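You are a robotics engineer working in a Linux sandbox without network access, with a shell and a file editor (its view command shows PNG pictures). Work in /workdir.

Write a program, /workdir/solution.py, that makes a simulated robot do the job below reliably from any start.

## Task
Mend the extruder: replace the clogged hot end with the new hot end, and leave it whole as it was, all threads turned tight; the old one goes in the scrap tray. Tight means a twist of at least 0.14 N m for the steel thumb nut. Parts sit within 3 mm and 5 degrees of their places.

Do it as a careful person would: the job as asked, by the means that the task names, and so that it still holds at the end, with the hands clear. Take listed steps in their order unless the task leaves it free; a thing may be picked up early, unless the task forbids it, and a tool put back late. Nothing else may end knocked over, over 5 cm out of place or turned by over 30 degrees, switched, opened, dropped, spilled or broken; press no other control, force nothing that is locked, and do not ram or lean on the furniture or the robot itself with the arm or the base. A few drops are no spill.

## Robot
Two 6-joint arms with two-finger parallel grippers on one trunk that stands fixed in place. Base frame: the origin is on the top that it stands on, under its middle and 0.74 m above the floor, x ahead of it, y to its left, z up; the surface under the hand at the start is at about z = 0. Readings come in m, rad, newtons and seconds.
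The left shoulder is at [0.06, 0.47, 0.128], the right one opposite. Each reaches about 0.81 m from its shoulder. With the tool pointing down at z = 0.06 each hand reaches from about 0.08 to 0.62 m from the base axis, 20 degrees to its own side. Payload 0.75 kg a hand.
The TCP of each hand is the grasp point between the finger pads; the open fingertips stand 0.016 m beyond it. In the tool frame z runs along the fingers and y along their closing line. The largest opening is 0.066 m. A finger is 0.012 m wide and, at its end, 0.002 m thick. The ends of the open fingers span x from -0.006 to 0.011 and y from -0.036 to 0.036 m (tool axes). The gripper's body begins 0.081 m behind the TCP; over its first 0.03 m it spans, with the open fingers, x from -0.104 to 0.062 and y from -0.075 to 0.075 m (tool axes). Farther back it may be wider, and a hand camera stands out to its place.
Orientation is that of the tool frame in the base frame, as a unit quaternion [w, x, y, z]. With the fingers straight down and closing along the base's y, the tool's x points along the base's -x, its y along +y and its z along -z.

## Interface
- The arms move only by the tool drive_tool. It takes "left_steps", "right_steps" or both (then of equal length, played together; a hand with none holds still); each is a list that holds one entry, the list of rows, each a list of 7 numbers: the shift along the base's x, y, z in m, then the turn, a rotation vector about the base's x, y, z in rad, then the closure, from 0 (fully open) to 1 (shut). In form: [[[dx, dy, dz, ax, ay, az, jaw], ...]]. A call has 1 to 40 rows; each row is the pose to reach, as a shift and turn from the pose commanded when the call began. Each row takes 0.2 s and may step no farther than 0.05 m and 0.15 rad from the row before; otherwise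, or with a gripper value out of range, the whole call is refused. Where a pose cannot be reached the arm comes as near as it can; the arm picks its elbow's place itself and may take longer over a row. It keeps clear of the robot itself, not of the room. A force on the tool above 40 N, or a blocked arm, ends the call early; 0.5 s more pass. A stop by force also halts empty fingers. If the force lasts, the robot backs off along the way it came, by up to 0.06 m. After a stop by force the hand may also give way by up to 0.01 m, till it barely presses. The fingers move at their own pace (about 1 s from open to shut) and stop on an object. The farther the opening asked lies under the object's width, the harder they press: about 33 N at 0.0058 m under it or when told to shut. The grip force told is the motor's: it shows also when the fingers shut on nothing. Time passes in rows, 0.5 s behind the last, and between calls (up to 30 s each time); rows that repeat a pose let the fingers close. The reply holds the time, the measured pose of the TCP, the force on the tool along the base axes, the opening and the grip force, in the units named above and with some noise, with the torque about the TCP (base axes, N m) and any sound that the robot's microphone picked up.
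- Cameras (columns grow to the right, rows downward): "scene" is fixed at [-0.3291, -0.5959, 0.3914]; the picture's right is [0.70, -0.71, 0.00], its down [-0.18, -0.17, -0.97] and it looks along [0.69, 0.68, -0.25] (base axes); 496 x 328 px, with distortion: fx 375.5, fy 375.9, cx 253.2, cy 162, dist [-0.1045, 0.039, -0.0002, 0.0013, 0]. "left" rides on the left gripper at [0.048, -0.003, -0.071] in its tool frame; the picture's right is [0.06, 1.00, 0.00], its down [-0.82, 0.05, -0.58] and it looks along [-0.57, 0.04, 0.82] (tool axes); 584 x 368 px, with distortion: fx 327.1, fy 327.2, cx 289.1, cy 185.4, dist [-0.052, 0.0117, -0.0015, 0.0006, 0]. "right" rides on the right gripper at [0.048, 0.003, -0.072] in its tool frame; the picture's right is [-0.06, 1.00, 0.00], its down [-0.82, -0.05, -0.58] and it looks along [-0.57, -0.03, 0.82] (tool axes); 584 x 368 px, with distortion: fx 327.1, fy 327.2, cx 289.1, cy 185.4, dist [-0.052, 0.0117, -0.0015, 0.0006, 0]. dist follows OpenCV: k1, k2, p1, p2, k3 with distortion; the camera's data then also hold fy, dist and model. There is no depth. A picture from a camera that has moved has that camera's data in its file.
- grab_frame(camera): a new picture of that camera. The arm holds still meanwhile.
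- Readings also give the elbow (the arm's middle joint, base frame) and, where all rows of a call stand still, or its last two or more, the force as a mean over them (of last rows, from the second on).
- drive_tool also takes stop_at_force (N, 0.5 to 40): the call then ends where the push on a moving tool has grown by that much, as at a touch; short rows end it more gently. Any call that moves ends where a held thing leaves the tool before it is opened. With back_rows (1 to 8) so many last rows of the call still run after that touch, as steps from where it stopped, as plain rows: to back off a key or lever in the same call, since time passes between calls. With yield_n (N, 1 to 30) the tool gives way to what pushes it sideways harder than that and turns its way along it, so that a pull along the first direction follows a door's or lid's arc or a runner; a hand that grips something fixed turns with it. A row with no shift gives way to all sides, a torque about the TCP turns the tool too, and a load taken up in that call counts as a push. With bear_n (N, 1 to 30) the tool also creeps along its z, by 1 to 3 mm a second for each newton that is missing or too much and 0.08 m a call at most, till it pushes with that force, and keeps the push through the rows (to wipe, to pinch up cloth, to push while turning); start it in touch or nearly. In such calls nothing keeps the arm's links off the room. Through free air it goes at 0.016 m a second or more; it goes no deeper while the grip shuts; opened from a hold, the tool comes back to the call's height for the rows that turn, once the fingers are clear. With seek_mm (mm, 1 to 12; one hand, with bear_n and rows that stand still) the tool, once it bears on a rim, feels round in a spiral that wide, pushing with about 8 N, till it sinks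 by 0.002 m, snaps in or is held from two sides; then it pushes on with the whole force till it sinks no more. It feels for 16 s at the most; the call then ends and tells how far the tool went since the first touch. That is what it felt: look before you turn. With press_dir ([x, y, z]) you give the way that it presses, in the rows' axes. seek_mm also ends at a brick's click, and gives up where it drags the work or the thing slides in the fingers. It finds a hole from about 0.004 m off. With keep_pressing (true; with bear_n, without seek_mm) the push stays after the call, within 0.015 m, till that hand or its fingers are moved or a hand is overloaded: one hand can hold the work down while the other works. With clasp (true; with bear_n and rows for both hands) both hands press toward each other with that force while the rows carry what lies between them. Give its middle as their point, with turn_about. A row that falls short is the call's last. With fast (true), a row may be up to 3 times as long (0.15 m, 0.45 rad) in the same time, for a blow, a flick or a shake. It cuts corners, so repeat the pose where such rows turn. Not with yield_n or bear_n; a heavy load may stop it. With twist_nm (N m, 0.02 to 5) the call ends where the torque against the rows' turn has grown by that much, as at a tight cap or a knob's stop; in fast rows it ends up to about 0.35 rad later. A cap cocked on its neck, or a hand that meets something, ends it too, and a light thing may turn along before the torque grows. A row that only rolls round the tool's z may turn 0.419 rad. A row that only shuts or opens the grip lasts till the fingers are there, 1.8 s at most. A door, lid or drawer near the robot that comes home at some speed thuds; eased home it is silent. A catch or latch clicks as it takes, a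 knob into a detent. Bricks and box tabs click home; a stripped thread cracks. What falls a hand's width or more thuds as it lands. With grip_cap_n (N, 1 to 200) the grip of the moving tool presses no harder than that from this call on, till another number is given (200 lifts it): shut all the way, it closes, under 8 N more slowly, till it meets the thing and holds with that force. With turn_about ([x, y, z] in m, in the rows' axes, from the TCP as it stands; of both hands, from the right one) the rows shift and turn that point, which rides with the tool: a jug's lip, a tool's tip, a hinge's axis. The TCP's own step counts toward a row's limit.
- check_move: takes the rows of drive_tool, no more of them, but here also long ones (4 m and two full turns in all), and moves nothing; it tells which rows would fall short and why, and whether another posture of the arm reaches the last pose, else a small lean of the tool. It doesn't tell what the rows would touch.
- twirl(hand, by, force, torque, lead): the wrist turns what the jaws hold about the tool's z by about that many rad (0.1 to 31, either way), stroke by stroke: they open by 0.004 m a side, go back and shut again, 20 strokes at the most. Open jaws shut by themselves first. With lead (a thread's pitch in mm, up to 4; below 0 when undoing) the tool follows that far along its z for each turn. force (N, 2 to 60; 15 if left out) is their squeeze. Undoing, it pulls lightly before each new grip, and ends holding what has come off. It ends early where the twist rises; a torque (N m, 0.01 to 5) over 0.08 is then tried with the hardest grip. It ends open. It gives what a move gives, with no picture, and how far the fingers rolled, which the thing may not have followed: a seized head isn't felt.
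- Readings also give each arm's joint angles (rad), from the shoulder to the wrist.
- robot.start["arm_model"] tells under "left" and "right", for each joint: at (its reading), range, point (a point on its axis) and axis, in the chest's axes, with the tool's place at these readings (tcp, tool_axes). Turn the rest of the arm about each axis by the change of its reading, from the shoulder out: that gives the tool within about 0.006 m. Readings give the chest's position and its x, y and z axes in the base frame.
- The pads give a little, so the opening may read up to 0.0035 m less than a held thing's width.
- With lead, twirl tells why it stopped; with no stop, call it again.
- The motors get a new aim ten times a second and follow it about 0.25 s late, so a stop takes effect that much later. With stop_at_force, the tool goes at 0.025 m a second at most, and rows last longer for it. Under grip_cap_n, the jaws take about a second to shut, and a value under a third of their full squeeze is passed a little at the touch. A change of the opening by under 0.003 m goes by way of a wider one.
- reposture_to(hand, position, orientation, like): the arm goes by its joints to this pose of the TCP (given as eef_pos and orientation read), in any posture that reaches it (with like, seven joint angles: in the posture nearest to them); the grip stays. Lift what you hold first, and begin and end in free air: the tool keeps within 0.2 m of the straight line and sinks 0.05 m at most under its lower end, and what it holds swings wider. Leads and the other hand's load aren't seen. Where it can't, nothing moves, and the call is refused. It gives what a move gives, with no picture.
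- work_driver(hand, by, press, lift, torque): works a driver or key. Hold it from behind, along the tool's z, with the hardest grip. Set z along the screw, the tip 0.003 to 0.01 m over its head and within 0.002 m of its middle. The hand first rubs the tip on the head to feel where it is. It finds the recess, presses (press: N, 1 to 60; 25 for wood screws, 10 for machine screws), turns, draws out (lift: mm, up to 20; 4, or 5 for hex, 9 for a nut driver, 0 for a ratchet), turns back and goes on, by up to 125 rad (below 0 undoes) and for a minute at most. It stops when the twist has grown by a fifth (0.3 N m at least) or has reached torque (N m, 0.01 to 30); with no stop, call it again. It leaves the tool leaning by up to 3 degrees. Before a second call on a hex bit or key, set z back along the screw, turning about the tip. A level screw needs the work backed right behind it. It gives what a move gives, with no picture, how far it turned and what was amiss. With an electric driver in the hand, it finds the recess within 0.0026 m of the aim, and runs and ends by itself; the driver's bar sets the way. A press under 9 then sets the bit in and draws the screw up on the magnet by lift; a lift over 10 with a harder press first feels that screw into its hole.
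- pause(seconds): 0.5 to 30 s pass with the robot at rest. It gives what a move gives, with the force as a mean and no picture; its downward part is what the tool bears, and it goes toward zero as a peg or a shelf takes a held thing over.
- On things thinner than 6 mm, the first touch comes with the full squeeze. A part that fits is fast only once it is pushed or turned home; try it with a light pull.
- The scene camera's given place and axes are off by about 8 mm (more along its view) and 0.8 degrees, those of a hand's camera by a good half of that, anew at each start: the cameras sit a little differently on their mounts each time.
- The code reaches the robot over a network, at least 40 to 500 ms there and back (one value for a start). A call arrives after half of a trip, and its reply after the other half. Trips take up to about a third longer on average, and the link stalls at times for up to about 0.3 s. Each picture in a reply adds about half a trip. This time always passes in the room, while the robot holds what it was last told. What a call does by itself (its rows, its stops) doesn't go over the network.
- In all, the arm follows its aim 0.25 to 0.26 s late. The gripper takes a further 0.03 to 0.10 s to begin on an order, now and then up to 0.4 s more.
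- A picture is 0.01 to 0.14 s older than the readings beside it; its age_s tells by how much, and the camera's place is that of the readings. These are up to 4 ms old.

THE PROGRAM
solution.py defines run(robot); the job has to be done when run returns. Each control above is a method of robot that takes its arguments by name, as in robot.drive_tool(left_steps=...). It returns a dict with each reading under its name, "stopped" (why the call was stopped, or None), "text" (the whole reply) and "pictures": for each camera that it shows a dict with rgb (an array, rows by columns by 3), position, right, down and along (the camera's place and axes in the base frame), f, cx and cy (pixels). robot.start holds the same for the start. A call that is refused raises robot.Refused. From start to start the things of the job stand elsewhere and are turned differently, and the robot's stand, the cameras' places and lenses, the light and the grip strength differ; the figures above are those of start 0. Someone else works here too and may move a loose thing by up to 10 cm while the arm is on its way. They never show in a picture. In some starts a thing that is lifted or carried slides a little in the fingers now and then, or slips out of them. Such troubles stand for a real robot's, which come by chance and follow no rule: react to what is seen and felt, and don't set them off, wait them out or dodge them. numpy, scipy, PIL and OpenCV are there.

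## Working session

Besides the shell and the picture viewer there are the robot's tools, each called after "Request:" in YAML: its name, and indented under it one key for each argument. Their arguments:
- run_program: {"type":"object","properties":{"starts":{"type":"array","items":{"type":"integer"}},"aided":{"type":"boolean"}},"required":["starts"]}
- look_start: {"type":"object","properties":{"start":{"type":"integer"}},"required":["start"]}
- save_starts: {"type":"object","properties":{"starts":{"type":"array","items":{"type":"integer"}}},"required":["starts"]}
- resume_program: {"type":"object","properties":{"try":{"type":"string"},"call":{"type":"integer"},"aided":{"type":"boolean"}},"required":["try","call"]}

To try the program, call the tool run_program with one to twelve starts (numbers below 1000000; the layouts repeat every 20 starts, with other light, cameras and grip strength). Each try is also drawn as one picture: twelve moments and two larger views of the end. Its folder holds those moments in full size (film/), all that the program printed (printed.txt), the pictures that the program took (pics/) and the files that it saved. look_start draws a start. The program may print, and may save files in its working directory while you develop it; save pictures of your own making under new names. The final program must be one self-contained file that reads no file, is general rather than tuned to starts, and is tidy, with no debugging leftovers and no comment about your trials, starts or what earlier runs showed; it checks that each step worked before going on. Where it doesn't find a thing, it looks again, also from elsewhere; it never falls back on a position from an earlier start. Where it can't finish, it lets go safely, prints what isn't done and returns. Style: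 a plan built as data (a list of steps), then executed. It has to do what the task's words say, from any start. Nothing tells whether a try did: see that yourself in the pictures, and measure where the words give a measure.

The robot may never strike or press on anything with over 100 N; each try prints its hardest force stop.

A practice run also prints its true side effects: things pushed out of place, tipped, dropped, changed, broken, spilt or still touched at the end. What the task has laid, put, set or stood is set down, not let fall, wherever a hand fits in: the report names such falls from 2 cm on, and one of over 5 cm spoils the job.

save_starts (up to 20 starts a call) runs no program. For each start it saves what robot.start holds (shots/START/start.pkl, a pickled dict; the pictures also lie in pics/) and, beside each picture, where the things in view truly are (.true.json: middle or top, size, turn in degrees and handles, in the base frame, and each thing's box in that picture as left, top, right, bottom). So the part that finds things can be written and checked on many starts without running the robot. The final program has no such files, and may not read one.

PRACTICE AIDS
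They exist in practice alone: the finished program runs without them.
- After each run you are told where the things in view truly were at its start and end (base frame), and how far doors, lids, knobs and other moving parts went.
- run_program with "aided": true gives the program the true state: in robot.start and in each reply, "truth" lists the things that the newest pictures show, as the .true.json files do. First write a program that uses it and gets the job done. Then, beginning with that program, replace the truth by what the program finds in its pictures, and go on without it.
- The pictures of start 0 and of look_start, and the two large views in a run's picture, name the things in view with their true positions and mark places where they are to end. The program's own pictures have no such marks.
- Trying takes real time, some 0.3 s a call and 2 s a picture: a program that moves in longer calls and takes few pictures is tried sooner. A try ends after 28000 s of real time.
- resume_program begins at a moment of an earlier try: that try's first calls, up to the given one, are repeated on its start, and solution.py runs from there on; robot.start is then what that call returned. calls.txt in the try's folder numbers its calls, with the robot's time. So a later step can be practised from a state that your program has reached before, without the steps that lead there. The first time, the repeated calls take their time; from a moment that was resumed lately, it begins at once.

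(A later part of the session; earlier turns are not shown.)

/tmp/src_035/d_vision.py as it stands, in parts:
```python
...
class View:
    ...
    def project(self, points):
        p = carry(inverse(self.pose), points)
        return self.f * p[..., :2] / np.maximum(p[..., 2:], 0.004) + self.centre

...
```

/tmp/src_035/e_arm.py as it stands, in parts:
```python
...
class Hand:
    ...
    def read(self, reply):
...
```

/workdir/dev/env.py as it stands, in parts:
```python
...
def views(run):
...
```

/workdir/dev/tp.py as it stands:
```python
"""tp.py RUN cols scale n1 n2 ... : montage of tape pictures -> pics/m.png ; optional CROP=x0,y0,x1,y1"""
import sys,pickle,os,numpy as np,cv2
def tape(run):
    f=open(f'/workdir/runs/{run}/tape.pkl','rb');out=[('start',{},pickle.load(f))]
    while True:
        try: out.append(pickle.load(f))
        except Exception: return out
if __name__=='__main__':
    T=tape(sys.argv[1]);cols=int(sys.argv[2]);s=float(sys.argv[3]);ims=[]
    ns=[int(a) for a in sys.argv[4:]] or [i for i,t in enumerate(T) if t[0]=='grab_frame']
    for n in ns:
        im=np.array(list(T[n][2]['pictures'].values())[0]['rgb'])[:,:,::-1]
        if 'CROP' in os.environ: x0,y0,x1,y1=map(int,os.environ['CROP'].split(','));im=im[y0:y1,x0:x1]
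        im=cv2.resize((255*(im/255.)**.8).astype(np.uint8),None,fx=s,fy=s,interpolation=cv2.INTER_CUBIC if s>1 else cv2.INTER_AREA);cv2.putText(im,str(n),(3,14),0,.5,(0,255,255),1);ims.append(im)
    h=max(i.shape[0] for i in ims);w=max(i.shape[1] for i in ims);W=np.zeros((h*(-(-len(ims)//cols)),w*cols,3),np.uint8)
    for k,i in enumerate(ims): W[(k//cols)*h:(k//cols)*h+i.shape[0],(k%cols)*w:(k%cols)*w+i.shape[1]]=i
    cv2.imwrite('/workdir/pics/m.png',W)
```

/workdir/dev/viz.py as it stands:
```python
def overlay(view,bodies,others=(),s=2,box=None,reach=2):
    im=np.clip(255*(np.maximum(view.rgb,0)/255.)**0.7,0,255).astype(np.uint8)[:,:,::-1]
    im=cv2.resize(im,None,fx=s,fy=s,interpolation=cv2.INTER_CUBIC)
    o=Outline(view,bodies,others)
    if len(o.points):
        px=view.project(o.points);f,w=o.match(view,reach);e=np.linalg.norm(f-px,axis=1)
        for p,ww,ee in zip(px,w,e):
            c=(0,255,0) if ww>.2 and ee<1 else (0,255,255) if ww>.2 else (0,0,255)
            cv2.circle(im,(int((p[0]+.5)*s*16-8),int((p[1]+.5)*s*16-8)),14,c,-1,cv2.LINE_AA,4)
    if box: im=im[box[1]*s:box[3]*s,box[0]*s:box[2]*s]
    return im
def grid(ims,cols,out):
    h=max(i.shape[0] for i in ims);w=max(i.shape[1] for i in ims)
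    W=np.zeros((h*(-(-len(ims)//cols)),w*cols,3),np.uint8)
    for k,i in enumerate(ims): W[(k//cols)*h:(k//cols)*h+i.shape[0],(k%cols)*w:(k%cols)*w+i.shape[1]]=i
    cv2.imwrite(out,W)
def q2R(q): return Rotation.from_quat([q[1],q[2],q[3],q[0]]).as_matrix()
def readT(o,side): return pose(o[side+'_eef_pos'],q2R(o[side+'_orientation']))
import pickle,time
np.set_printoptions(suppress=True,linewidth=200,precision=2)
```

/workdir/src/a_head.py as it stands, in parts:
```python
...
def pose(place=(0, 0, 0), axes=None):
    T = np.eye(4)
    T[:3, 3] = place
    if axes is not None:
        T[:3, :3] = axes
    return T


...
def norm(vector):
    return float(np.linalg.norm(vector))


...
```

Request:
run_program:
  starts: [67,63,71,72,73,74,75,76,77,78,79,82]

```text
start 67: the program ran to its end; ended at 1038 s after 425 calls; force stops 0; side effects: none; picture: runs/036_start67/film.png
truly, at the start (base frame, m): new hot end middle [0.194, -0.366, 0.014], turned -88.0 degrees; clamp plate middle [0.198, -0.09, 0.086], turned -90.0 degrees; motor unit middle [0.2, -0.09, 0.117], turned -90.0 degrees; steel thumb nut middle [0.202, -0.038, 0.104], turned -90.0 degrees; steel thumb nut middle [0.202, -0.142, 0.104], turned -90.0 degrees; scrap top [0.133, 0.088, 0.004], turned -81.0 degrees; extruder leaflet middle [0.41, -0.179, 0.133], turned -91.0 degrees; yellow filament spool middle [0.5, -0.59, 0.03], turned -65.0 degrees; purple wire reel middle [0.53, 0.75, 0.015], turned 10.0 degrees
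truly, at the end (base frame, m): new hot end middle [0.194, -0.366, 0.014], turned -88.0 degrees; clamp plate middle [0.043, -0.246, 0.006], turned -59.0 degrees; motor unit middle [-0.121, -0.168, 0.025], turned -30.0 degrees; steel thumb nut middle [0.079, -0.126, 0.006], turned -155.0 degrees; clogged hot end middle [0.152, 0.098, 0.015], turned 157.0 degrees; scrap top [0.133, 0.088, 0.004], turned -81.0 degrees; extruder leaflet middle [0.41, -0.179, 0.133], turned -91.0 degrees; yellow filament spool middle [0.5, -0.59, 0.03], turned -65.0 degrees; scrap tray middle [0.133, 0.088, 0.018], turned -81.0 degrees
trouble 336 put_on the right arm stopped: out of reach
trouble 349 put_on the right arm stopped: out of reach
trouble 364 put_on the right arm stopped: out of reach
trouble 377 put_on the right arm stopped: out of reach
trouble 391 put_on the right arm stopped: out of reach
trouble 407 put_on the right arm stopped: out of reach
trouble 421 put_on the right arm stopped: out of reach
Stopped, because the right arm stopped: out of reach. Not done: put in the new hot end; put on the clamp plate; put on the motor unit; screw on the right nut; screw on the left nut; take the hands away.

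start 63: the program ran to its end; ended at 1534 s after 687 calls; force stops 0; side effects: none; picture: runs/036_start63/film.png
truly, at the start (base frame, m): new hot end middle [0.104, -0.216, 0.011], turned 137.0 degrees; clamp plate middle [0.148, -0.09, 0.086], turned -90.0 degrees; motor unit middle [0.15, -0.09, 0.117], turned -90.0 degrees; steel thumb nut middle [0.152, -0.038, 0.104], turned -90.0 degrees; steel thumb nut middle [0.152, -0.142, 0.104], turned -90.0 degrees; scrap top [0.275, 0.15, 0.004], turned -89.0 degrees; extruder leaflet middle [0.34, -0.22, 0.133], turned -90.0 degrees; yellow filament spool middle [0.45, -0.59, 0.03], turned -65.0 degrees; purple wire reel middle [0.48, 0.75, 0.015], turned 10.0 degrees; scrap tray middle [0.275, 0.15, 0.018], turned -89.0 degrees
truly, at the end (base frame, m): clamp plate middle [0.148, -0.091, 0.086], turned -90.0 degrees; motor unit middle [0.15, -0.089, 0.117], turned -90.0 degrees; steel thumb nut middle [0.152, -0.038, 0.104], turned 59.0 degrees; steel thumb nut middle [0.152, -0.142, 0.104], turned 107.0 degrees; clogged hot end middle [0.273, 0.121, 0.015], turned 40.0 degrees; scrap top [0.276, 0.147, 0.004], turned -89.0 degrees; extruder leaflet middle [0.34, -0.22, 0.133], turned -90.0 degrees; scrap tray middle [0.276, 0.147, 0.018], turned -89.0 degrees; yellow filament spool middle [0.45, -0.59, 0.03], turned -65.0 degrees
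The extruder is mended.

start 71: the program ran to its end; ended at 1323 s after 673 calls; force stops 0; side effects: none; picture: runs/036_start71/film.png
truly, at the start (base frame, m): new hot end middle [0.364, -0.081, 0.011], turned -51.0 degrees; clamp plate middle [0.248, -0.04, 0.086], turned -90.0 degrees; motor unit middle [0.25, -0.04, 0.117], turned -90.0 degrees; steel thumb nut middle [0.252, 0.012, 0.104], turned -90.0 degrees; steel thumb nut middle [0.252, -0.092, 0.104], turned -90.0 degrees; clogged hot end middle [0.24, -0.04, 0.06], turned -90.0 degrees; scrap top [0.195, 0.2, 0.004], turned -96.0 degrees; extruder leaflet middle [0.541, -0.089, 0.133], turned -80.0 degrees; scrap tray middle [0.195, 0.2, 0.018], turned -96.0 degrees
truly, at the end (base frame, m): new hot end middle [0.24, -0.04, 0.06], turned 128.0 degrees; clamp plate middle [0.248, -0.039, 0.086], turned -90.0 degrees; motor unit middle [0.251, -0.039, 0.117], turned -90.0 degrees; steel thumb nut middle [0.252, 0.012, 0.104], turned 67.0 degrees; steel thumb nut middle [0.252, -0.092, 0.104], turned 64.0 degrees; clogged hot end middle [0.197, 0.196, 0.015], turned 122.0 degrees; scrap top [0.195, 0.198, 0.004], turned -96.0 degrees; scrap tray middle [0.195, 0.198, 0.018], turned -96.0 degrees; yellow filament spool middle [0.55, -0.54, 0.03], turned -65.0 degrees
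The extruder is mended.

start 72: the program ran to its end; ended at 1490 s after 675 calls; force stops 0; side effects: none; picture: runs/036_start72/film.png
truly, at the start (base frame, m): new hot end middle [0.135, 0.001, 0.011], turned 160.0 degrees; clamp plate middle [0.248, 0.06, 0.086], turned -90.0 degrees; motor unit middle [0.25, 0.06, 0.117], turned -90.0 degrees; steel thumb nut middle [0.252, 0.112, 0.104], turned -90.0 degrees; steel thumb nut middle [0.252, 0.008, 0.104], turned -90.0 degrees; scrap top [0.213, 0.258, 0.004], turned -104.0 degrees; scrap tray middle [0.213, 0.258, 0.018], turned -104.0 degrees; yellow filament spool middle [0.55, -0.44, 0.03], turned -65.0 degrees
truly, at the end (base frame, m): clamp plate middle [0.248, 0.059, 0.086], turned -90.0 degrees; motor unit middle [0.25, 0.06, 0.117], turned -90.0 degrees; steel thumb nut middle [0.252, 0.112, 0.104], turned -37.0 degrees; steel thumb nut middle [0.252, 0.008, 0.104], turned 66.0 degrees; clogged hot end middle [0.21, 0.234, 0.015], turned -12.0 degrees; scrap top [0.214, 0.256, 0.004], turned -104.0 degrees; scrap tray middle [0.214, 0.256, 0.018], turned -104.0 degrees; yellow filament spool middle [0.55, -0.44, 0.03], turned -65.0 degrees
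The extruder is mended.

start 73: the program ran to its end; ended at 1397 s after 745 calls; force stops 0; side effects: none; picture: runs/036_start73/film.png
truly, at the start (base frame, m): new hot end middle [0.195, -0.082, 0.011], turned -41.0 degrees; clamp plate middle [0.298, -0.09, 0.086], turned -90.0 degrees; motor unit middle [0.3, -0.09, 0.117], turned -90.0 degrees; steel thumb nut middle [0.302, -0.038, 0.104], turned -90.0 degrees; steel thumb nut middle [0.302, -0.142, 0.104], turned -90.0 degrees; scrap top [0.298, 0.129, 0.004], turned -108.0 degrees; extruder leaflet middle [0.476, -0.193, 0.133], turned -84.0 degrees
truly, at the end (base frame, m): new hot end middle [0.29, -0.09, 0.06], turned 114.0 degrees; clamp plate middle [0.298, -0.09, 0.086], turned -90.0 degrees; motor unit middle [0.301, -0.089, 0.117], turned -90.0 degrees; steel thumb nut middle [0.302, -0.038, 0.104], turned 47.0 degrees; steel thumb nut middle [0.302, -0.142, 0.104], turned 73.0 degrees; clogged hot end middle [0.294, 0.101, 0.015], turned -16.0 degrees; scrap top [0.299, 0.128, 0.004], turned -108.0 degrees; extruder leaflet middle [0.476, -0.193, 0.133], turned -84.0 degrees; scrap tray middle [0.299, 0.128, 0.018], turned -108.0 degrees
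trouble 597 put_on_nut the fingers haven't got the left nut
The extruder is mended.

start 74: the program ran to its end; ended at 1587 s after 684 calls; force stops 0; side effects: none; picture: runs/036_start74/film.png
truly, at the start (base frame, m): new hot end middle [0.268, -0.172, 0.011], turned -40.0 degrees; clamp plate middle [0.148, -0.09, 0.086], turned -90.0 degrees; motor unit middle [0.15, -0.09, 0.117], turned -90.0 degrees; steel thumb nut middle [0.152, -0.038, 0.104], turned -90.0 degrees; steel thumb nut middle [0.152, -0.142, 0.104], turned -90.0 degrees; scrap top [0.126, 0.202, 0.004], turned -87.0 degrees; extruder leaflet middle [0.442, 0.014, 0.133], turned -81.0 degrees; scrap tray middle [0.126, 0.202, 0.018], turned -87.0 degrees
truly, at the end (base frame, m): clamp plate middle [0.149, -0.091, 0.086], turned -90.0 degrees; motor unit middle [0.149, -0.089, 0.117], turned -90.0 degrees; steel thumb nut middle [0.152, -0.038, 0.104], turned -179.0 degrees; steel thumb nut middle [0.152, -0.142, 0.104], turned 105.0 degrees; clogged hot end middle [0.123, 0.209, 0.015], turned 175.0 degrees; scrap top [0.126, 0.202, 0.004], turned -87.0 degrees; scrap tray middle [0.126, 0.202, 0.018], turned -87.0 degrees; yellow filament spool middle [0.45, -0.59, 0.03], turned -65.0 degrees
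trouble 222 take_off the motor unit slipped out of the fingers
The extruder is mended.

start 75: the program ran to its end; ended at 1430 s after 703 calls; force stops 0; side effects: none; picture: runs/036_start75/film.png
truly, at the start (base frame, m): new hot end middle [0.215, -0.283, 0.011], turned 23.0 degrees; clamp plate middle [0.248, -0.04, 0.086], turned -90.0 degrees; motor unit middle [0.25, -0.04, 0.117], turned -90.0 degrees; steel thumb nut middle [0.252, 0.012, 0.104], turned -90.0 degrees; steel thumb nut middle [0.252, -0.092, 0.104], turned -90.0 degrees; clogged hot end middle [0.24, -0.04, 0.06], turned -90.0 degrees; scrap top [0.302, 0.183, 0.004], turned -109.0 degrees; scrap tray middle [0.302, 0.183, 0.018], turned -109.0 degrees; extruder leaflet middle [0.534, 0.047, 0.133], turned -88.0 degrees
truly, at the end (base frame, m): new hot end middle [0.24, -0.04, 0.06], turned 80.0 degrees; clamp plate middle [0.248, -0.039, 0.086], turned -90.0 degrees; motor unit middle [0.25, -0.04, 0.117], turned -90.0 degrees; steel thumb nut middle [0.252, 0.012, 0.104], turned -51.0 degrees; steel thumb nut middle [0.252, -0.092, 0.104], turned 122.0 degrees; clogged hot end middle [0.295, 0.156, 0.015], turned 124.0 degrees; scrap top [0.302, 0.183, 0.004], turned -109.0 degrees; scrap tray middle [0.302, 0.183, 0.018], turned -109.0 degrees; yellow filament spool middle [0.55, -0.54, 0.03], turned -65.0 degrees
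The extruder is mended.

start 76: the program ran to its end; ended at 1352 s after 721 calls; force stops 0; side effects: none; picture: runs/036_start76/film.png
truly, at the start (base frame, m): new hot end middle [0.178, -0.029, 0.011], turned 43.0 degrees; clamp plate middle [0.298, -0.09, 0.086], turned -90.0 degrees; motor unit middle [0.3, -0.09, 0.117], turned -90.0 degrees; steel thumb nut middle [0.302, -0.038, 0.104], turned -90.0 degrees; steel thumb nut middle [0.302, -0.142, 0.104], turned -90.0 degrees; scrap top [0.43, 0.168, 0.004], turned -101.0 degrees; extruder leaflet middle [0.488, -0.217, 0.133], turned -102.0 degrees; scrap tray middle [0.43, 0.168, 0.018], turned -101.0 degrees
truly, at the end (base frame, m): new hot end middle [0.291, -0.09, 0.06], turned 115.0 degrees; clamp plate middle [0.299, -0.089, 0.086], turned -90.0 degrees; motor unit middle [0.3, -0.09, 0.117], turned -90.0 degrees; steel thumb nut middle [0.302, -0.142, 0.104], turned -86.0 degrees; clogged hot end middle [0.428, 0.145, 0.015], turned -9.0 degrees; scrap top [0.43, 0.168, 0.004], turned -101.0 degrees; extruder leaflet middle [0.488, -0.217, 0.133], turned -102.0 degrees; scrap tray middle [0.43, 0.168, 0.018], turned -101.0 degrees
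The extruder is mended.

start 77: the program ran to its end; ended at 1519 s after 662 calls; force stops 0; side effects: none; picture: runs/036_start77/film.png
truly, at the start (base frame, m): new hot end middle [0.234, -0.056, 0.011], turned -17.0 degrees; clamp plate middle [0.148, -0.04, 0.086], turned -90.0 degrees; motor unit middle [0.15, -0.04, 0.117], turned -90.0 degrees; steel thumb nut middle [0.152, 0.012, 0.104], turned -90.0 degrees; steel thumb nut middle [0.152, -0.092, 0.104], turned -90.0 degrees; scrap top [0.185, 0.178, 0.004], turned -98.0 degrees; extruder leaflet middle [0.398, -0.028, 0.133], turned -89.0 degrees; scrap tray middle [0.185, 0.178, 0.018], turned -98.0 degrees
truly, at the end (base frame, m): new hot end middle [0.14, -0.04, 0.06], turned 157.0 degrees; clamp plate middle [0.148, -0.039, 0.086], turned -90.0 degrees; motor unit middle [0.15, -0.039, 0.117], turned -90.0 degrees; steel thumb nut middle [0.152, 0.012, 0.104], turned -82.0 degrees; steel thumb nut middle [0.152, -0.092, 0.104], turned 164.0 degrees; clogged hot end middle [0.186, 0.173, 0.015], turned 119.0 degrees; scrap top [0.185, 0.176, 0.004], turned -98.0 degrees; yellow filament spool middle [0.45, -0.54, 0.03], turned -65.0 degrees; scrap tray middle [0.185, 0.176, 0.018], turned -98.0 degrees
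The extruder is mended.

start 78: the program ran to its end; ended at 1497 s after 672 calls; force stops 0; side effects: none; picture: runs/036_start78/film.png
truly, at the start (base frame, m): new hot end middle [0.215, -0.166, 0.011], turned -28.0 degrees; clamp plate middle [0.248, 0.06, 0.086], turned -90.0 degrees; motor unit middle [0.25, 0.06, 0.117], turned -90.0 degrees; steel thumb nut middle [0.252, 0.112, 0.104], turned -90.0 degrees; steel thumb nut middle [0.252, 0.008, 0.104], turned -90.0 degrees; clogged hot end middle [0.24, 0.06, 0.06], turned -90.0 degrees; scrap top [0.308, 0.351, 0.004], turned -71.0 degrees; scrap tray middle [0.308, 0.351, 0.018], turned -71.0 degrees; extruder leaflet middle [0.55, 0.03, 0.133], turned -92.0 degrees
truly, at the end (base frame, m): new hot end middle [0.24, 0.06, 0.06], turned 126.0 degrees; clamp plate middle [0.248, 0.059, 0.086], turned -90.0 degrees; motor unit middle [0.25, 0.06, 0.117], turned -90.0 degrees; steel thumb nut middle [0.252, 0.112, 0.104], turned -68.0 degrees; steel thumb nut middle [0.252, 0.008, 0.104], turned 70.0 degrees; clogged hot end middle [0.318, 0.324, 0.015], turned 6.0 degrees; scrap top [0.309, 0.35, 0.004], turned -71.0 degrees; scrap tray middle [0.309, 0.35, 0.018], turned -71.0 degrees; yellow filament spool middle [0.55, -0.44, 0.03], turned -65.0 degrees
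The extruder is mended.

start 79: the program ran to its end; ended at 1338 s after 661 calls; force stops 0; side effects: none; picture: runs/036_start79/film.png
truly, at the start (base frame, m): new hot end middle [0.4, -0.137, 0.011], turned 103.0 degrees; clamp plate middle [0.298, -0.09, 0.086], turned -90.0 degrees; motor unit middle [0.3, -0.09, 0.117], turned -90.0 degrees; steel thumb nut middle [0.302, -0.038, 0.104], turned -90.0 degrees; steel thumb nut middle [0.302, -0.142, 0.104], turned -90.0 degrees; scrap top [0.412, 0.184, 0.004], turned -100.0 degrees; scrap tray middle [0.412, 0.184, 0.018], turned -100.0 degrees; extruder leaflet middle [0.59, -0.133, 0.133], turned -92.0 degrees
truly, at the end (base frame, m): new hot end middle [0.29, -0.09, 0.06], turned 92.0 degrees; clamp plate middle [0.298, -0.089, 0.086], turned -90.0 degrees; motor unit middle [0.3, -0.089, 0.117], turned -90.0 degrees; steel thumb nut middle [0.302, -0.038, 0.104], turned -170.0 degrees; steel thumb nut middle [0.302, -0.142, 0.104], turned 49.0 degrees; clogged hot end middle [0.41, 0.161, 0.015], turned -7.0 degrees; scrap top [0.412, 0.184, 0.004], turned -100.0 degrees; scrap tray middle [0.412, 0.184, 0.018], turned -100.0 degrees
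The extruder is mended.

start 82: the program ran to its end; ended at 2150 s after 1180 calls; force stops 0; side effects: none; picture: runs/036_start82/film.png
truly, at the start (base frame, m): new hot end middle [0.145, -0.151, 0.011], turned -96.0 degrees; clamp plate middle [0.148, -0.04, 0.086], turned -90.0 degrees; motor unit middle [0.15, -0.04, 0.117], turned -90.0 degrees; steel thumb nut middle [0.152, 0.012, 0.104], turned -90.0 degrees; steel thumb nut middle [0.152, -0.092, 0.104], turned -90.0 degrees; clogged hot end middle [0.14, -0.04, 0.06], turned -90.0 degrees; scrap top [0.157, 0.249, 0.004], turned -90.0 degrees; extruder leaflet middle [0.433, -0.097, 0.133], turned -86.0 degrees; scrap tray middle [0.157, 0.249, 0.018], turned -90.0 degrees
truly, at the end (base frame, m): new hot end middle [0.14, -0.04, 0.06], turned -69.0 degrees; clamp plate middle [0.031, -0.237, 0.006], turned 120.0 degrees; motor unit middle [-0.111, -0.162, 0.025], turned -59.0 degrees; steel thumb nut middle [0.052, 0.119, 0.006], turned -166.0 degrees; steel thumb nut middle [0.01, -0.118, 0.006], turned -139.0 degrees; clogged hot end middle [0.178, 0.252, 0.015], turned -67.0 degrees; scrap top [0.157, 0.25, 0.004], turned -90.0 degrees; scrap tray middle [0.157, 0.25, 0.018], turned -90.0 degrees; yellow filament spool middle [0.45, -0.54, 0.03], turned -65.0 degrees; extruder leaflet middle [0.433, -0.097, 0.133], turned -86.0 degrees
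trouble 275 take_off the clamp plate slipped out of the fingers
trouble 533 put_on the clamp plate sticks above its seat
trouble 629 put_on the clamp plate sticks above its seat
trouble 729 put_on the clamp plate sticks above its seat
trouble 855 put_on the clamp plate sticks above its seat
trouble 947 put_on the clamp plate sticks above its seat
trouble 1063 put_on the clamp plate sticks above its seat
trouble 1160 put_on the clamp plate sticks above its seat
Stopped, because the clamp plate sticks above its seat. Not done: put on the clamp plate; put on the motor unit; screw on the right nut; screw on the left nut; take the hands away.
```

```bash
cd /workdir; grep -v -E "^ *(creep|settle)|^   " runs/036_start82/log.txt | awk '/take off the clamp plate/,/lay the clogged/' | grep -v -E "^ #|^stand|^fingers" | cut -c1-170 | head -50; echo ......; grep -v -E "^ *(settle)" runs/036_start82/log.txt | awk '/put on the clamp plate/,/TROUBLE/' | grep -v -E "^ #|^stand|^fingers" | cut -c1-170 | head -60
```

```text
===== take off the clamp plate 251
best grip clamp plate right [  -2.      2.5    99.    127.28 -127.28   -0.  ]
travel right [ -2.    2.5 144. ] (36, np.float64(0.264))
match clamp plate 254 [ 0.27 -0.14  0.64 -0.46 -0.06 -0.2 ] sd [0.05 0.16 0.19 0.21 0.61 0.1 ] share 0.78 197 alike 0.86
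match clamp plate 254 [ 0.27 -0.15  0.63 -0.48 -0.13 -0.21] sd [0.05 0.17 0.19 0.22 0.7  0.1 ] share 0.78 197 alike 0.86
match clamp plate 274 [-0.11 -0.4   0.1  -0.13 -0.35  0.01] sd [0.14 0.04 0.09 0.4  0.09 0.06] share 0.66 207 alike 0.77
match clamp plate 274 [-0.11 -0.4   0.1  -0.13  6.65 -0.  ] sd [0.14 0.04 0.09 0.41 0.09 0.06] share 0.66 207 alike 0.77
match clamp plate 274 [-0.11 -0.4   0.1  -0.12 -7.34  0.01] sd [0.14 0.04 0.09 0.4  0.09 0.06] share 0.66 207 alike 0.77
in hand clamp plate [ 0.15 -0.    0.18 -0.12  0.31  0.08]
travel right [ 142.55 -379.95   37.19] (34, np.float64(0.178))
TROUBLE take_off the clamp plate slipped out of the fingers
travel right [  47.32 -176.37  292.4 ] (6, np.float64(0.292))
match clamp plate 281 [ 0.21  0.3   0.02 -0.04  0.04 -0.24] sd [2.51 1.99 1.46 1.95 1.95 2.78] share 0.02 1 alike 0.14
match clamp plate 281 [-0.36 -0.14 -0.06  0.    0.02 -0.07] sd [2.52 3.07 1.41 1.97 1.98 3.6 ] share 0.02 1 alike 0.18
guess clamp plate 281 0.61 [124.32 -52.93   0.     0.     0.   135.  ]
match clamp plate 281 [-3.37 -3.56  1.25  0.13 -0.12  3.73] sd [1.22 1.54 1.86 1.9  2.26 0.37] share 0.89 77 alike 0.96
match clamp plate 281 [-0.22 -0.28  0.26  0.09 -0.09 -0.02] sd [0.92 1.1  1.23 1.48 1.72 0.36] share 0.90 78 alike 0.94
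match clamp plate 281 [-0.   -0.03  0.25 -0.21  0.04 -0.01] sd [1.1  1.3  1.23 1.68 1.75 0.37] share 0.83 71 alike 0.95
===== lay the clogged hot end in the scrap tray 281
......
===== put on the clamp plate 426
off seat clamp plate [122.75 -56.75 -78.49  -0.15  -0.37 138.72]
best grip clamp plate right [122.32 -54.95  20.52 -74.12 163.72   0.19]
travel right [122.16 -55.12  65.52] (25, np.float64(0.167))
match clamp plate 429 [-0.57  0.3   0.15 -0.41 -0.    0.06] sd [0.24 0.28 0.15 0.51 0.61 0.07] share 0.87 222 alike 0.93
match clamp plate 429 [-0.54  0.33  0.14 -0.45 -0.02  0.06] sd [0.29 0.34 0.15 0.56 0.64 0.07] share 0.81 206 alike 0.98
   creep [ 0.22  0.31 -0.5  -0.07 -0.07  0.08]
   creep [ 0.72  0.64 -0.29 -0.17 -0.04  0.07]
   creep [ 1.12  1.56  0.11  0.27 -0.15 -0.02]
   creep [ 1.1   0.7  -0.61  0.02 -0.07  0.21]
   creep [ 2.53  1.12  1.25  0.21 -0.15 -0.05]
   creep [ 2.12 -0.15  0.24  0.1  -0.12 -0.14]
   creep [-0.66 -0.8  -1.64 -0.32  0.11 -0.15]
   creep [ 0.36  0.49  0.02 -0.07  0.07 -0.07]
   creep [-0.58  0.09 -0.18 -0.13  0.16 -0.22]
   creep [-0.07  0.97  0.15  0.02  0.07  0.21]
   creep [ 0.27 -0.48  0.31 -0.01 -0.2   0.21]
match clamp plate 446 [-0.06  0.61 -0.19 -0.72 -0.25 -0.05] sd [0.48 0.04 0.13 0.97 0.3  0.11] share 0.73 158 alike 0.94
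match clamp plate 446 [ 0.92  0.56 -0.43  0.13  6.05  0.19] sd [0.32 0.04 0.14 1.15 0.37 0.15] share 0.74 160 alike 0.90
match clamp plate 446 [-0.73  0.65 -0.1  -0.29 -7.11 -0.07] sd [0.44 0.04 0.12 0.79 0.24 0.09] share 0.75 159 alike 0.92
in hand clamp plate [-0.19  0.01 -0.45 -0.97 -0.14  0.32]
travel right [ -1.69  -2.36 184.19] (29, np.float64(0.184))
match clamp plate 448 [-0.91  0.08  0.15  0.31  0.25 -0.14] sd [0.33 0.04 0.08 0.64 0.12 0.05] share 0.81 226 alike 0.92
match clamp plate 448 [-0.9   0.08  0.16  0.34  7.24 -0.12] sd [0.33 0.04 0.08 0.64 0.12 0.05] share 0.82 227 alike 0.92
match clamp plate 448 [-0.92  0.08  0.15  0.27 -6.74 -0.15] sd [0.33 0.04 0.08 0.64 0.12 0.05] share 0.81 226 alike 0.94
in hand clamp plate [-1.07  0.07 -0.3  -0.66  0.11  0.18]
match clamp plate 452 [-0.15  0.03  0.01  0.2  -0.01  0.02] sd [0.24 0.03 0.07 0.3  0.12 0.04] share 0.84 264 alike 0.90
match clamp plate 452 [-0.13  0.03  0.01  0.2   6.98  0.03] sd [0.24 0.03 0.07 0.31 0.12 0.04] share 0.84 264 alike 0.90
match clamp plate 452 [-0.16  0.03  0.01  0.2  -7.01  0.01] sd [0.24 0.03 0.07 0.3  0.12 0.04] share 0.84 264 alike 0.90
in hand clamp plate [-1.23  0.08 -0.29 -0.46  0.09  0.2 ]
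enter clamp plate (0, 0) [-0.3  -0.24 21.05 -0.9   0.31  0.07]
   creep [ 0.1  -0.47 -1.05 -0.1   0.37 -0.21]
   creep [-0.02  0.1  -0.87 -0.13  0.34 -0.24]
   creep [ 0.14  0.27 -1.01 -0.32  0.32 -0.18]
   creep [ 0.43  0.15 -2.83 -0.36  0.29 -0.32]
   creep [ 0.19 -0.26 -6.3  -0.79  0.34 -0.21]
   creep [  0.05  -1.16 -10.47  -1.23   0.4   -0.19]
sticks (0, 0)
   creep [ 0.44 -0.45 -2.01 -0.36  0.12  0.03]
   creep [ 0.62  0.48 -2.96 -0.32  0.16  0.05]
   creep [ 1.08 -0.18 -6.57 -0.6   0.2   0.05]
   creep [  1.32  -0.74 -10.61  -1.05   0.24   0.14]
sticks (1.3, 0)
   creep [-0.76  0.29 -2.97 -0.23  0.17 -0.1 ]
   creep [-0.94  0.25 -5.07 -0.46  0.18 -0.03]
   creep [-1.02 -0.76 -9.69 -0.94  0.27 -0.06]
sticks (-1.3, 0)
   creep [-0.05  0.54 -1.82 -0.21  0.14 -0.04]
   creep [-0.01  0.76 -2.24 -0.35  0.2   0.01]
   creep [-0.16  0.4  -6.4  -0.65  0.25  0.02]
   creep [ -0.1    0.54 -10.54  -0.95   0.3    0.04]
sticks (0, 1.3)
   creep [ 0.22 -0.44 -1.83 -0.26  0.25 -0.01]
   creep [-0.   -0.84 -5.98 -0.79  0.11 -0.03]
   creep [  0.01  -1.28 -10.26  -1.31   0.29  -0.12]
sticks (0, -1.3)
   creep [ 0.55  0.4  -3.59 -0.21  0.07  0.01]
   creep [ 1.15  0.78 -7.25 -0.76 -0.02  0.12]
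   creep [  1.78   1.08 -11.07  -1.13   0.06   0.13]
sticks (1.8, 1.8)
```

```bash
cd /workdir && awk '/put in the new hot end/,/TROUBLE/' runs/036_start67/log.txt | cut -c1-260 | head -50
```

```text
===== put in the new hot end 325
off seat new hot end [ -17.7  -274.28  -66.48    2.56  -56.8     0.  ]
best grip new hot end right [ -42.67 -269.26   25.31  -15.24  156.26  -40.17]
travel right [ -58.08 -249.57   62.73] (32, np.float64(0.142))
 #326 835s drive r 35  F [-0.4, 1.0, -2.8] Tz 0.03 w 0.066 0.0  
 #327 pic right
match new hot end 327 [ 0.5  -1.41  0.88  0.    0.54  0.55] sd [1.07 0.9  0.92 1.98 1.58 1.53] share 0.40 43 alike 0.77
guess new hot end 327 0.74 [ -29.63 -278.35   13.92    0.    -82.5     0.  ]
match new hot end 327 [ 1.92  2.59  1.1  -0.02  0.24  0.88] sd [1.29 0.7  1.14 2.88 2.34 1.27] share 0.49 45 alike 0.85
best grip new hot end right [ -42.38 -270.58   27.05  -13.24  157.37  -40.79]
travel right [ -56.78 -250.4    64.6 ] (13, np.float64(0.14))
 #328 844s drive r 16  F [0.4, 3.4, -1.7] Tz -0.07 w 0.066 0.1  
 #329 pic right
match new hot end 329 [ 0.14 -0.19 -0.05  0.03 -0.27  0.12] sd [0.98 0.64 0.83 1.96 1.63 1.05] share 0.50 53 alike 0.78
 #330 848s drive r 2  F [0.4, 1.1, -1.1] Tz -0.06 w 0.0216 0.0  
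   settle [ 0.26 -0.49  0.26 -0.19 -0.16  0.31]
 #331 850s drive r 4  F [-0.2, -0.8, -0.2] Tz 0.02 w 0.0216 0.0  
   creep [-0.05 -0.24 -0.35 -0.13 -0.14  0.06]
 #332 852s drive r 4  F [-0.2, -0.4, -1.1] Tz 0.0 w 0.0216 0.0  
   creep [-0.19 -0.2   0.48  0.09 -0.21 -0.07]
 #333 854s drive r 4  F [1.6, 1.9, -1.6] Tz 0.04 w 0.0216 0.1  
   creep [-0.15 -0.24 -0.27 -0.08  0.09 -0.13]
 #334 856s drive r 4  F [-0.3, 1.8, -1.4] Tz -0.07 w 0.0216 0.0  
   creep [-0.1  -0.19 -0.03 -0.07 -0.11 -0.27]
 #335 858s drive r 4  F [-0.4, 0.4, -1.4] Tz 0.06 w 0.0216 0.0  
   creep [ 0.15  1.26 -0.49  0.16 -0.21 -0.16]
 #336 859s drive r 4  F [-0.7, 1.8, 1.7] Tz -0.1 w 0.0216 0.2  ["right hand out of reach, approached as far as the arm can: row 1 (row 1: the arm would meet the robot's body; short by 0.005 m and 0.0 rad)"]
TROUBLE put_on the right arm stopped: out of reach
```

```bash
cd /workdir && OMP_NUM_THREADS=1 python dev/tp.py 036_start82 2 1.3 254 281 429 452; grep -l check_move runs/*/calls.txt | head; awk '/travel right \[ 142.55/,/===== lay/' runs/036_start82/log.txt | cut -c1-330 | head -12
```

```text
travel right [ 142.55 -379.95   37.19] (34, np.float64(0.178))
 #275 626s drive r 37  F [-3.7, -5.1, -2.0] Tz 0.0 w 0.0 25.0 stopped in row 12 (right hand): the held thing left the tool; the commanded pose is now the measured one ['stopped in row 12 (right hand): the held thing left the tool; the commanded pose is now the measured one']
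TROUBLE take_off the clamp plate slipped out of the fingers
 #276 627s drive r 1  F [-2.4, -2.5, -1.7] Tz 0.03 w 0.0 24.6  
 #277 628s drive r 2  F [0.1, -0.8, -0.6] Tz -0.04 w 0.0252 0.0  
 #278 631s drive r 9  F [2.2, 2.8, 0.5] Tz 0.0 w 0.0252 0.0  
travel right [  47.32 -176.37  292.4 ] (6, np.float64(0.292))
 #279 634s drive r 9  F [-1.1, -0.7, -0.7] Tz 0.0 w 0.0252 0.1  
 #280 636s drive r 2  F [-1.0, -2.6, -1.5] Tz 0.03 w 0.0659 0.0  
 #281 pic right
stand right [-0.77 -0.97 -0.84  0.04 -0.16 -0.01] sd [0.16 0.88 0.84 0.41 0.49 0.17] 0.96 110
match clamp plate 281 [ 0.21  0.3   0.02 -0.04  0.04 -0.24] sd [2.51 1.99 1.46 1.95 1.95 2.78] share 0.02 1 alike 0.14
```

View /workdir/pics/m.png

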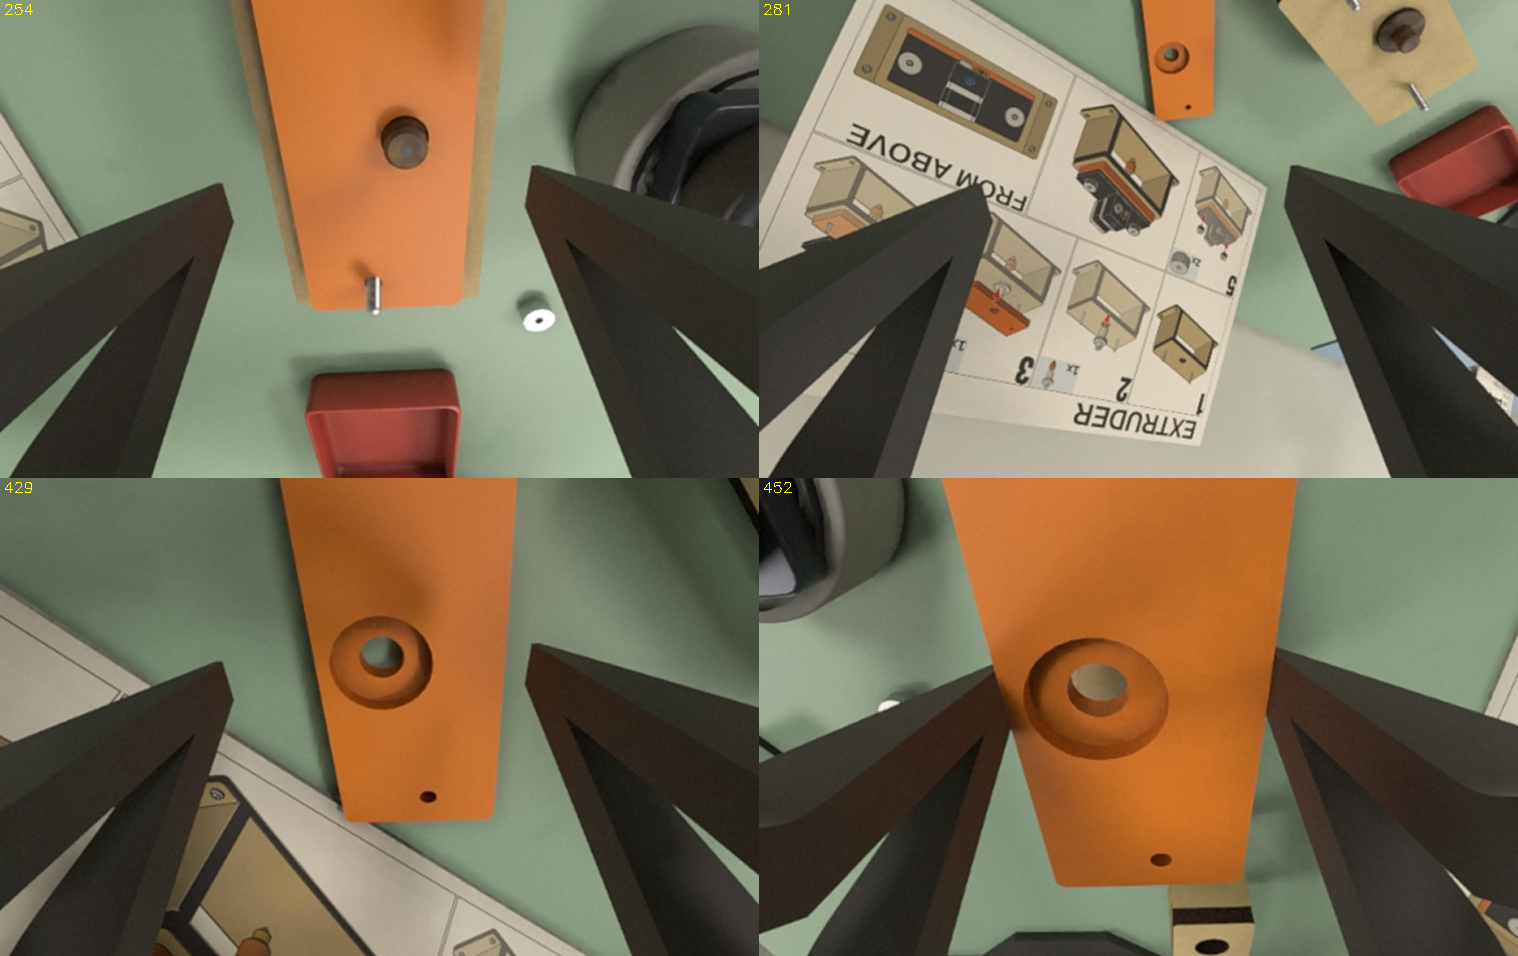

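```bash
cd /workdir && for d in runs/02[0-9]_* runs/03*; do [ -f $d/log.txt ] && grep -H "TROUBLE.*slipped" $d/log.txt | cut -c6-120; done; ls -d runs/02[0-9]_* runs/03* | wc -l; grep -v -E "^ *(creep|settle)|^   " runs/036_start74/log.txt | awk '/take off the motor/,/take off the clamp/' | grep -v -E "^stand|^fingers" | cut -c1-150 | tail -32
```

```text
032_start44/log.txt:TROUBLE get_clear the clamp plate slipped out of the fingers
036_start74/log.txt:TROUBLE take_off the motor unit slipped out of the fingers
036_start82/log.txt:TROUBLE take_off the clamp plate slipped out of the fingers
57
 #246 631s drive r 4  F [0.1, 2.0, -2.0] Tz 0.02 w 0.0346 32.9  
 #247 632s drive r 4  F [0.1, 2.3, -1.0] Tz 0.02 w 0.0346 33.0  
 #248 634s drive r 4  F [-0.6, 1.5, -2.0] Tz 0.03 w 0.0346 32.9  
 #249 636s drive r 4  F [0.8, 3.5, -2.6] Tz 0.01 w 0.0346 33.3  
 #250 638s drive r 4  F [1.9, 3.3, -2.8] Tz -0.02 w 0.0346 33.0  
 #251 639s drive r 4  F [1.3, 3.3, -0.3] Tz 0.0 w 0.0346 33.1  
 #252 pic right
match motor unit 252 [ 1.25 -0.   -3.31  2.02 -0.22  0.04] sd [0.05 0.07 0.08 0.08 0.12 0.07] share 0.55 270 alike 0.80
match motor unit 252 [ 1.25 -0.   -3.32  2.01  6.76  0.17] sd [0.05 0.07 0.08 0.08 0.12 0.07] share 0.55 270 alike 0.80
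match motor unit 252 [ 1.25 -0.   -3.31  2.02 -7.21 -0.09] sd [0.05 0.07 0.08 0.08 0.12 0.07] share 0.55 270 alike 0.79
in hand motor unit [ 1.33 -0.59 -2.08  1.33 -0.37 -0.15]
travel right [-297.17 -114.51   56.96] (37, np.float64(0.232))
 #253 651s drive r 40  F [-1.9, 1.0, -4.5] Tz 0.03 w 0.0346 33.3  
 #254 pic right
match motor unit 254 [ 0.02 -0.01 -0.01 -0.04  0.04  0.01] sd [0.04 0.06 0.08 0.08 0.1  0.06] share 0.64 330 alike 0.82
match motor unit 254 [ 0.02 -0.02 -0.01 -0.05  7.03  0.  ] sd [0.04 0.06 0.08 0.08 0.1  0.06] share 0.64 329 alike 0.82
match motor unit 254 [ 0.02 -0.02 -0.01 -0.05 -6.96  0.01] sd [0.04 0.06 0.08 0.08 0.1  0.06] share 0.64 329 alike 0.82
in hand motor unit [ 1.36 -0.59 -2.09  1.28 -0.33 -0.15]
 #255 656s drive r 5  F [-0.6, 0.5, -2.8] Tz 0.05 w 0.0346 32.9  
 #256 658s drive r 4  F [-1.3, 1.8, -2.1] Tz -0.04 w 0.0346 33.0  
 #257 659s drive r 4  F [-1.3, 1.5, -4.6] Tz -0.05 w 0.0346 33.0  
 #258 661s drive r 4  F [2.7, -3.2, -3.6] Tz 0.03 w 0.0346 32.7  
 #259 663s drive r 4  F [-0.5, 1.2, 7.0] Tz -0.02 w 0.0346 33.1  
set down motor unit height -1.7
 #260 664s drive r 1  F [1.5, -2.8, -3.5] Tz 0.0 w 0.0346 32.5  
 #261 666s drive r 2  F [0.5, -0.3, -1.6] Tz -0.01 w 0.0505 0.0  
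 #262 668s drive r 9  F [1.4, -0.9, -1.0] Tz -0.02 w 0.0505 0.1  
 #263 670s drive r 2  F [-0.7, -0.5, 0.7] Tz 0.05 w 0.066 0.1  
 #264 pic right
match motor unit 264 [-0.64  0.04 -0.69  0.05 -0.28  0.05] sd [0.08 0.07 0.17 0.12 0.12 0.09] share 0.92 304 alike 0.89
match motor unit 264 [-0.67  0.19 -0.72 -0.27 -0.24  0.09] sd [0.2  0.19 0.18 0.39 0.32 0.11] share 0.57 189 alike 0.80
===== take off the clamp plate 264
```

```bash
cd /workdir && cat dev/res.py; cat dev/hook.py; cat build.py; grep -rn "check_move" dev/*.py | head -5; grep -v -E "^ *(creep|settle)|^   " runs/036_start73/log.txt | grep -B22 -A6 TROUBLE | cut -c1-140
```

```text
"""res.py RUN STEP [extra.py]: solution.py that carries on from plan step STEP of that run (use resume_program with the printed call)"""
import sys,pickle,zlib,base64,numpy as np
sys.path.insert(0,'/workdir');sys.path.insert(0,'/workdir/dev')
from build import build
run,step=sys.argv[1],int(sys.argv[2])
import os
start=pickle.load(open(f'/workdir/runs/{os.environ.get("FIRST",run)}/tape.pkl','rb'))
for p in start['pictures'].values(): p['rgb']=np.zeros_like(np.asarray(p['rgb']))
K=pickle.load(open(f'/workdir/runs/{run}/known{step:02d}.pkl','rb'))
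blob=base64.b64encode(zlib.compress(pickle.dumps((start,K),4))).decode()
src=build('dev')+f'''
import zlib,base64
_start,_K=_pk.loads(zlib.decompress(base64.b64decode("{blob}")))
_init=Scene.__init__
def _resumed(sc,robot):
    robot.start=_start;robot.n=_K['n'];_init(sc,robot);K=_K;c=sc.calibration
    c.state,c.covariance,sc.room,sc.untouched=K['state'],K['cov'],K['room'],K['untouched']
    mean,info=c.state.copy(),np.linalg.inv(c.covariance)
    class Prior(np.ndarray):
        def __matmul__(s,x): return np.asarray(s)@(x-mean)
    c.prior=info.view(Prior);c.prior.__class__.copy=lambda s: np.array(s)
    for i,(name,P,found,box) in enumerate(K['things']):
        if i>=len(sc.things): sc.things.append(Thing(name,leaflet(box[:,1]/MM),P))
        sc.things[i].pose,sc.things[i].found=P,found
    for h,(q,aim,sag,cl,pk,op) in zip(sc.hands,K['hands']): h.q,h.aim,h.sag,h.closure,h.parked,h.opening=q,aim,sag,cl,pk,op
Scene.__init__=_resumed
PLAN=PLAN[{step}:]
'''
if len(sys.argv)>3: src+=open(sys.argv[3]).read()
compile(src,'s','exec');open('/workdir/solution.py','w').write(src);print('resume',run,'at call',K['n'])

# ---- dev only
import pickle as _pk, time as _time, os as _os
np.set_printoptions(suppress=True,linewidth=220,precision=2)
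def note(*a): print(*a,file=open('log.txt','a'))
def mmdeg(t): return (np.r_[np.array(t[:3])/MM,np.array(t[3:])/DEG]).round(2)
def show(T): return mmdeg(np.r_[T[:3,3],rotvec(T[:3,:3])])
class Tape:
    def __init__(s,r):
        s.r=r;s.start=r.start;s.Refused=r.Refused;s.n=0;s.t=r.start['time'];s.f=open('tape.pkl','wb');_pk.dump(r.start,s.f)
    def __getattr__(s,k):
        def call(**kw):
            s.n+=1
            try: o=getattr(s.r,k)(**kw)
            except s.r.Refused as e:
                note('REFUSED',k,e);raise
            s.t=o.get('time',s.t)
            _pk.dump((k,kw,o),s.f);s.f.flush()
            if k!='grab_frame':
                side=kw.get('hand') or ('left' if 'left_steps' in kw else 'right')
                extra=[l for l in o['text'].split('\n') if not l.startswith(('left_','right_','chest','time','left joints allow','right joints allow'))]
                note(' #%d %.0fs'%(s.n,s.t),k[:5],side[0],len(kw[side+'_steps'][0]) if k=='drive_tool' else '',{a:b for a,b in kw.items() if not a.endswith('steps') and a!='hand'} or '','F',o.get(side+'_force'),'Tz',o.get(side+'_ft_torque',[0]*3)[2],'w',o.get(side+'_gripper_width'),o.get(side+'_gripper_force'),o['stopped'] or '',extra or '')
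            else: note(' #%d pic'%s.n,kw['camera'])
            return o
        return call

_place=Hand.place
def _rec(self,view):
    _place(self,view)
    if isinstance(self.robot,Tape) and view.rgb is not self.blank.rgb:
        if not hasattr(view,'n'): view.n=self.robot.n
        with open('views.pkl','ab') as f: _pk.dump((view.n,self.side,view.pose,view.tool,view.opening),f)
    return view
Hand.place=_rec

def keep(sc,number):
    """pickles what is known before each step (for offline work)"""
    _pk.dump(dict(n=sc.robot.n,state=sc.calibration.state,cov=sc.calibration.covariance,room=sc.room,untouched=sc.untouched,
        things=[(t.name,t.pose,t.found,t.box) for t in sc.things],hands=[(h.q,h.aim,h.sag,h.closure,h.parked,h.opening) for h in sc.hands]),open('known%02d.pkl'%number,'wb'))

def report(action,trouble,n):
    import traceback
    note('TROUBLE',action.__name__,trouble);print('trouble',n,action.__name__,str(trouble)[:90])
    if not isinstance(trouble,Trouble): note(traceback.format_exc());print('  BUG',type(trouble).__name__)
"""build.py [experiment.py] -> solution.py (dev build);  build.py final -> tidy build"""
import sys,glob,re
def source(files): return '\n'.join(open(f).read().rstrip('\n')+'\n' for f in files)
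def build(arg):
    src=source(sorted(glob.glob('/workdir/src/*.py')))
    if arg=='final':
        src=''.join(l for l in src.splitlines(True) if not l.lstrip().startswith('#DEV'))
        return re.sub(r'\n{4,}','\n\n\n',src)
    src=re.sub(r'#DEV ','',src)+open('/workdir/dev/hook.py').read()
    if arg and arg!='dev': src+='\n'+open(arg).read()
    return src
if __name__=='__main__':
    s=build(sys.argv[1] if len(sys.argv)>1 else None);compile(s,'solution.py','exec');open('/workdir/solution.py','w').write(s);print(len(s.splitlines()),'lines')
match right nut 581 [ 0.52 -0.24  0.38 -0.07  0.55 -0.5 ] sd [0.38 0.25 0.92 1.76 1.66 3.3 ] share 0.78 63 alike 0.98
off seat right nut [ 0.42 -0.24  0.19  0.01  0.29 -0.  ]
===== screw on the left nut 581
best grip left nut right [-216.51  -19.06   19.86  -23.18 -178.05    0.01]
travel right [-216.16  -19.1    64.86] (50, np.float64(0.191))
 #582 1108s drive r 40  F [0.6, 7.1, 2.0] Tz 0.02 w 0.0657 0.1  
 #583 1112s drive r 13  F [0.9, -1.3, -2.0] Tz -0.03 w 0.0657 0.1  
 #584 pic right
match left nut 584 [-0.21 -0.18 -0.27  0.05  0.24 -0.19] sd [0.45 0.22 1.04 1.84 1.78 3.57] share 0.90 62 alike 0.69
 #585 1114s drive r 2  F [-0.8, 0.5, 0.0] Tz 0.02 w 0.0315 0.0  
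 #586 1115s drive r 4  F [0.2, 1.0, -1.1] Tz 0.0 w 0.0315 0.0  
 #587 1116s drive r 4  F [-0.8, -3.8, -1.3] Tz 0.0 w 0.0315 0.0  
 #588 1118s drive r 4  F [-0.6, -0.7, -0.6] Tz 0.04 w 0.0315 0.0  
 #589 1119s drive r 4  F [0.7, -0.4, -1.0] Tz -0.04 w 0.0315 0.1  
 #590 1121s drive r 4  F [-0.6, -1.4, -0.3] Tz 0.02 w 0.0315 0.1  
 #591 1122s drive r 4  F [-0.1, 0.3, -1.1] Tz -0.01 w 0.0315 0.0  
 #592 1124s drive r 4  F [0.5, 4.3, -1.3] Tz 0.03 w 0.0315 0.0  
 #593 1125s drive r 4  F [0.7, -2.0, -0.6] Tz 0.01 w 0.0315 0.1  
 #594 1126s drive r 4  F [0.4, 0.1, -1.4] Tz -0.02 w 0.0315 0.0  
 #595 1128s drive r 4  F [0.7, 3.1, -1.2] Tz -0.07 w 0.0315 0.0  
 #596 1129s drive r 4  F [0.0, 1.8, -0.8] Tz 0.01 w 0.0315 0.0  
 #597 1131s drive r 2  F [-0.1, -0.3, -0.9] Tz -0.07 w 0.0 26.8  
TROUBLE put_on_nut the fingers haven't got the left nut
 #598 1132s drive r 1  F [-0.7, 1.0, -0.7] Tz -0.03 w 0.0 25.4  
 #599 1133s drive r 2  F [-0.5, -2.0, -0.6] Tz -0.01 w 0.0249 0.0  
 #600 1135s drive r 9  F [-0.6, 1.1, -0.7] Tz 0.03 w 0.0249 0.0  
best grip left nut right [-216.68  -19.26   19.58  -23.45 -177.77   -0.03]
travel right [-216.14  -19.35   64.57] (1, np.float64(0.065))
 #601 1137s drive r 4  F [0.1, 4.4, -0.4] Tz 0.02 w 0.0249 0.1  
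```

```bash
cd /workdir && OMP_NUM_THREADS=1 python - <<'E'
exec(open('dev/env.py').read())
get,ns=views('036_start74')
ims=[]
for n in ns[:40]:
    v=get(n);p=v.project(np.array([[0,0,.115]]))[0];d=norm(v.pose[:3,3]-[0,0,.115])
    if d<.22 and 60<p[0]<540 and 50<p[1]<340:
        r=int(0.05*v.f/d);im=cv2.getRectSubPix(np.clip(v.rgb,0,255).astype(np.uint8),(2*r,2*r),tuple(map(float,p)))
        ims.append(cv2.resize(im[:,:,::-1],(330,330),interpolation=cv2.INTER_CUBIC))
ims=ims[:15]
while len(ims)%5: ims.append(ims[0]*0)
cv2.imwrite('pics/m.png',np.vstack([np.hstack(ims[i:i+5]) for i in range(0,len(ims),5)]))
E
python -c "import mujoco" 2>&1 | tail -1
```

```text
(no output)
```

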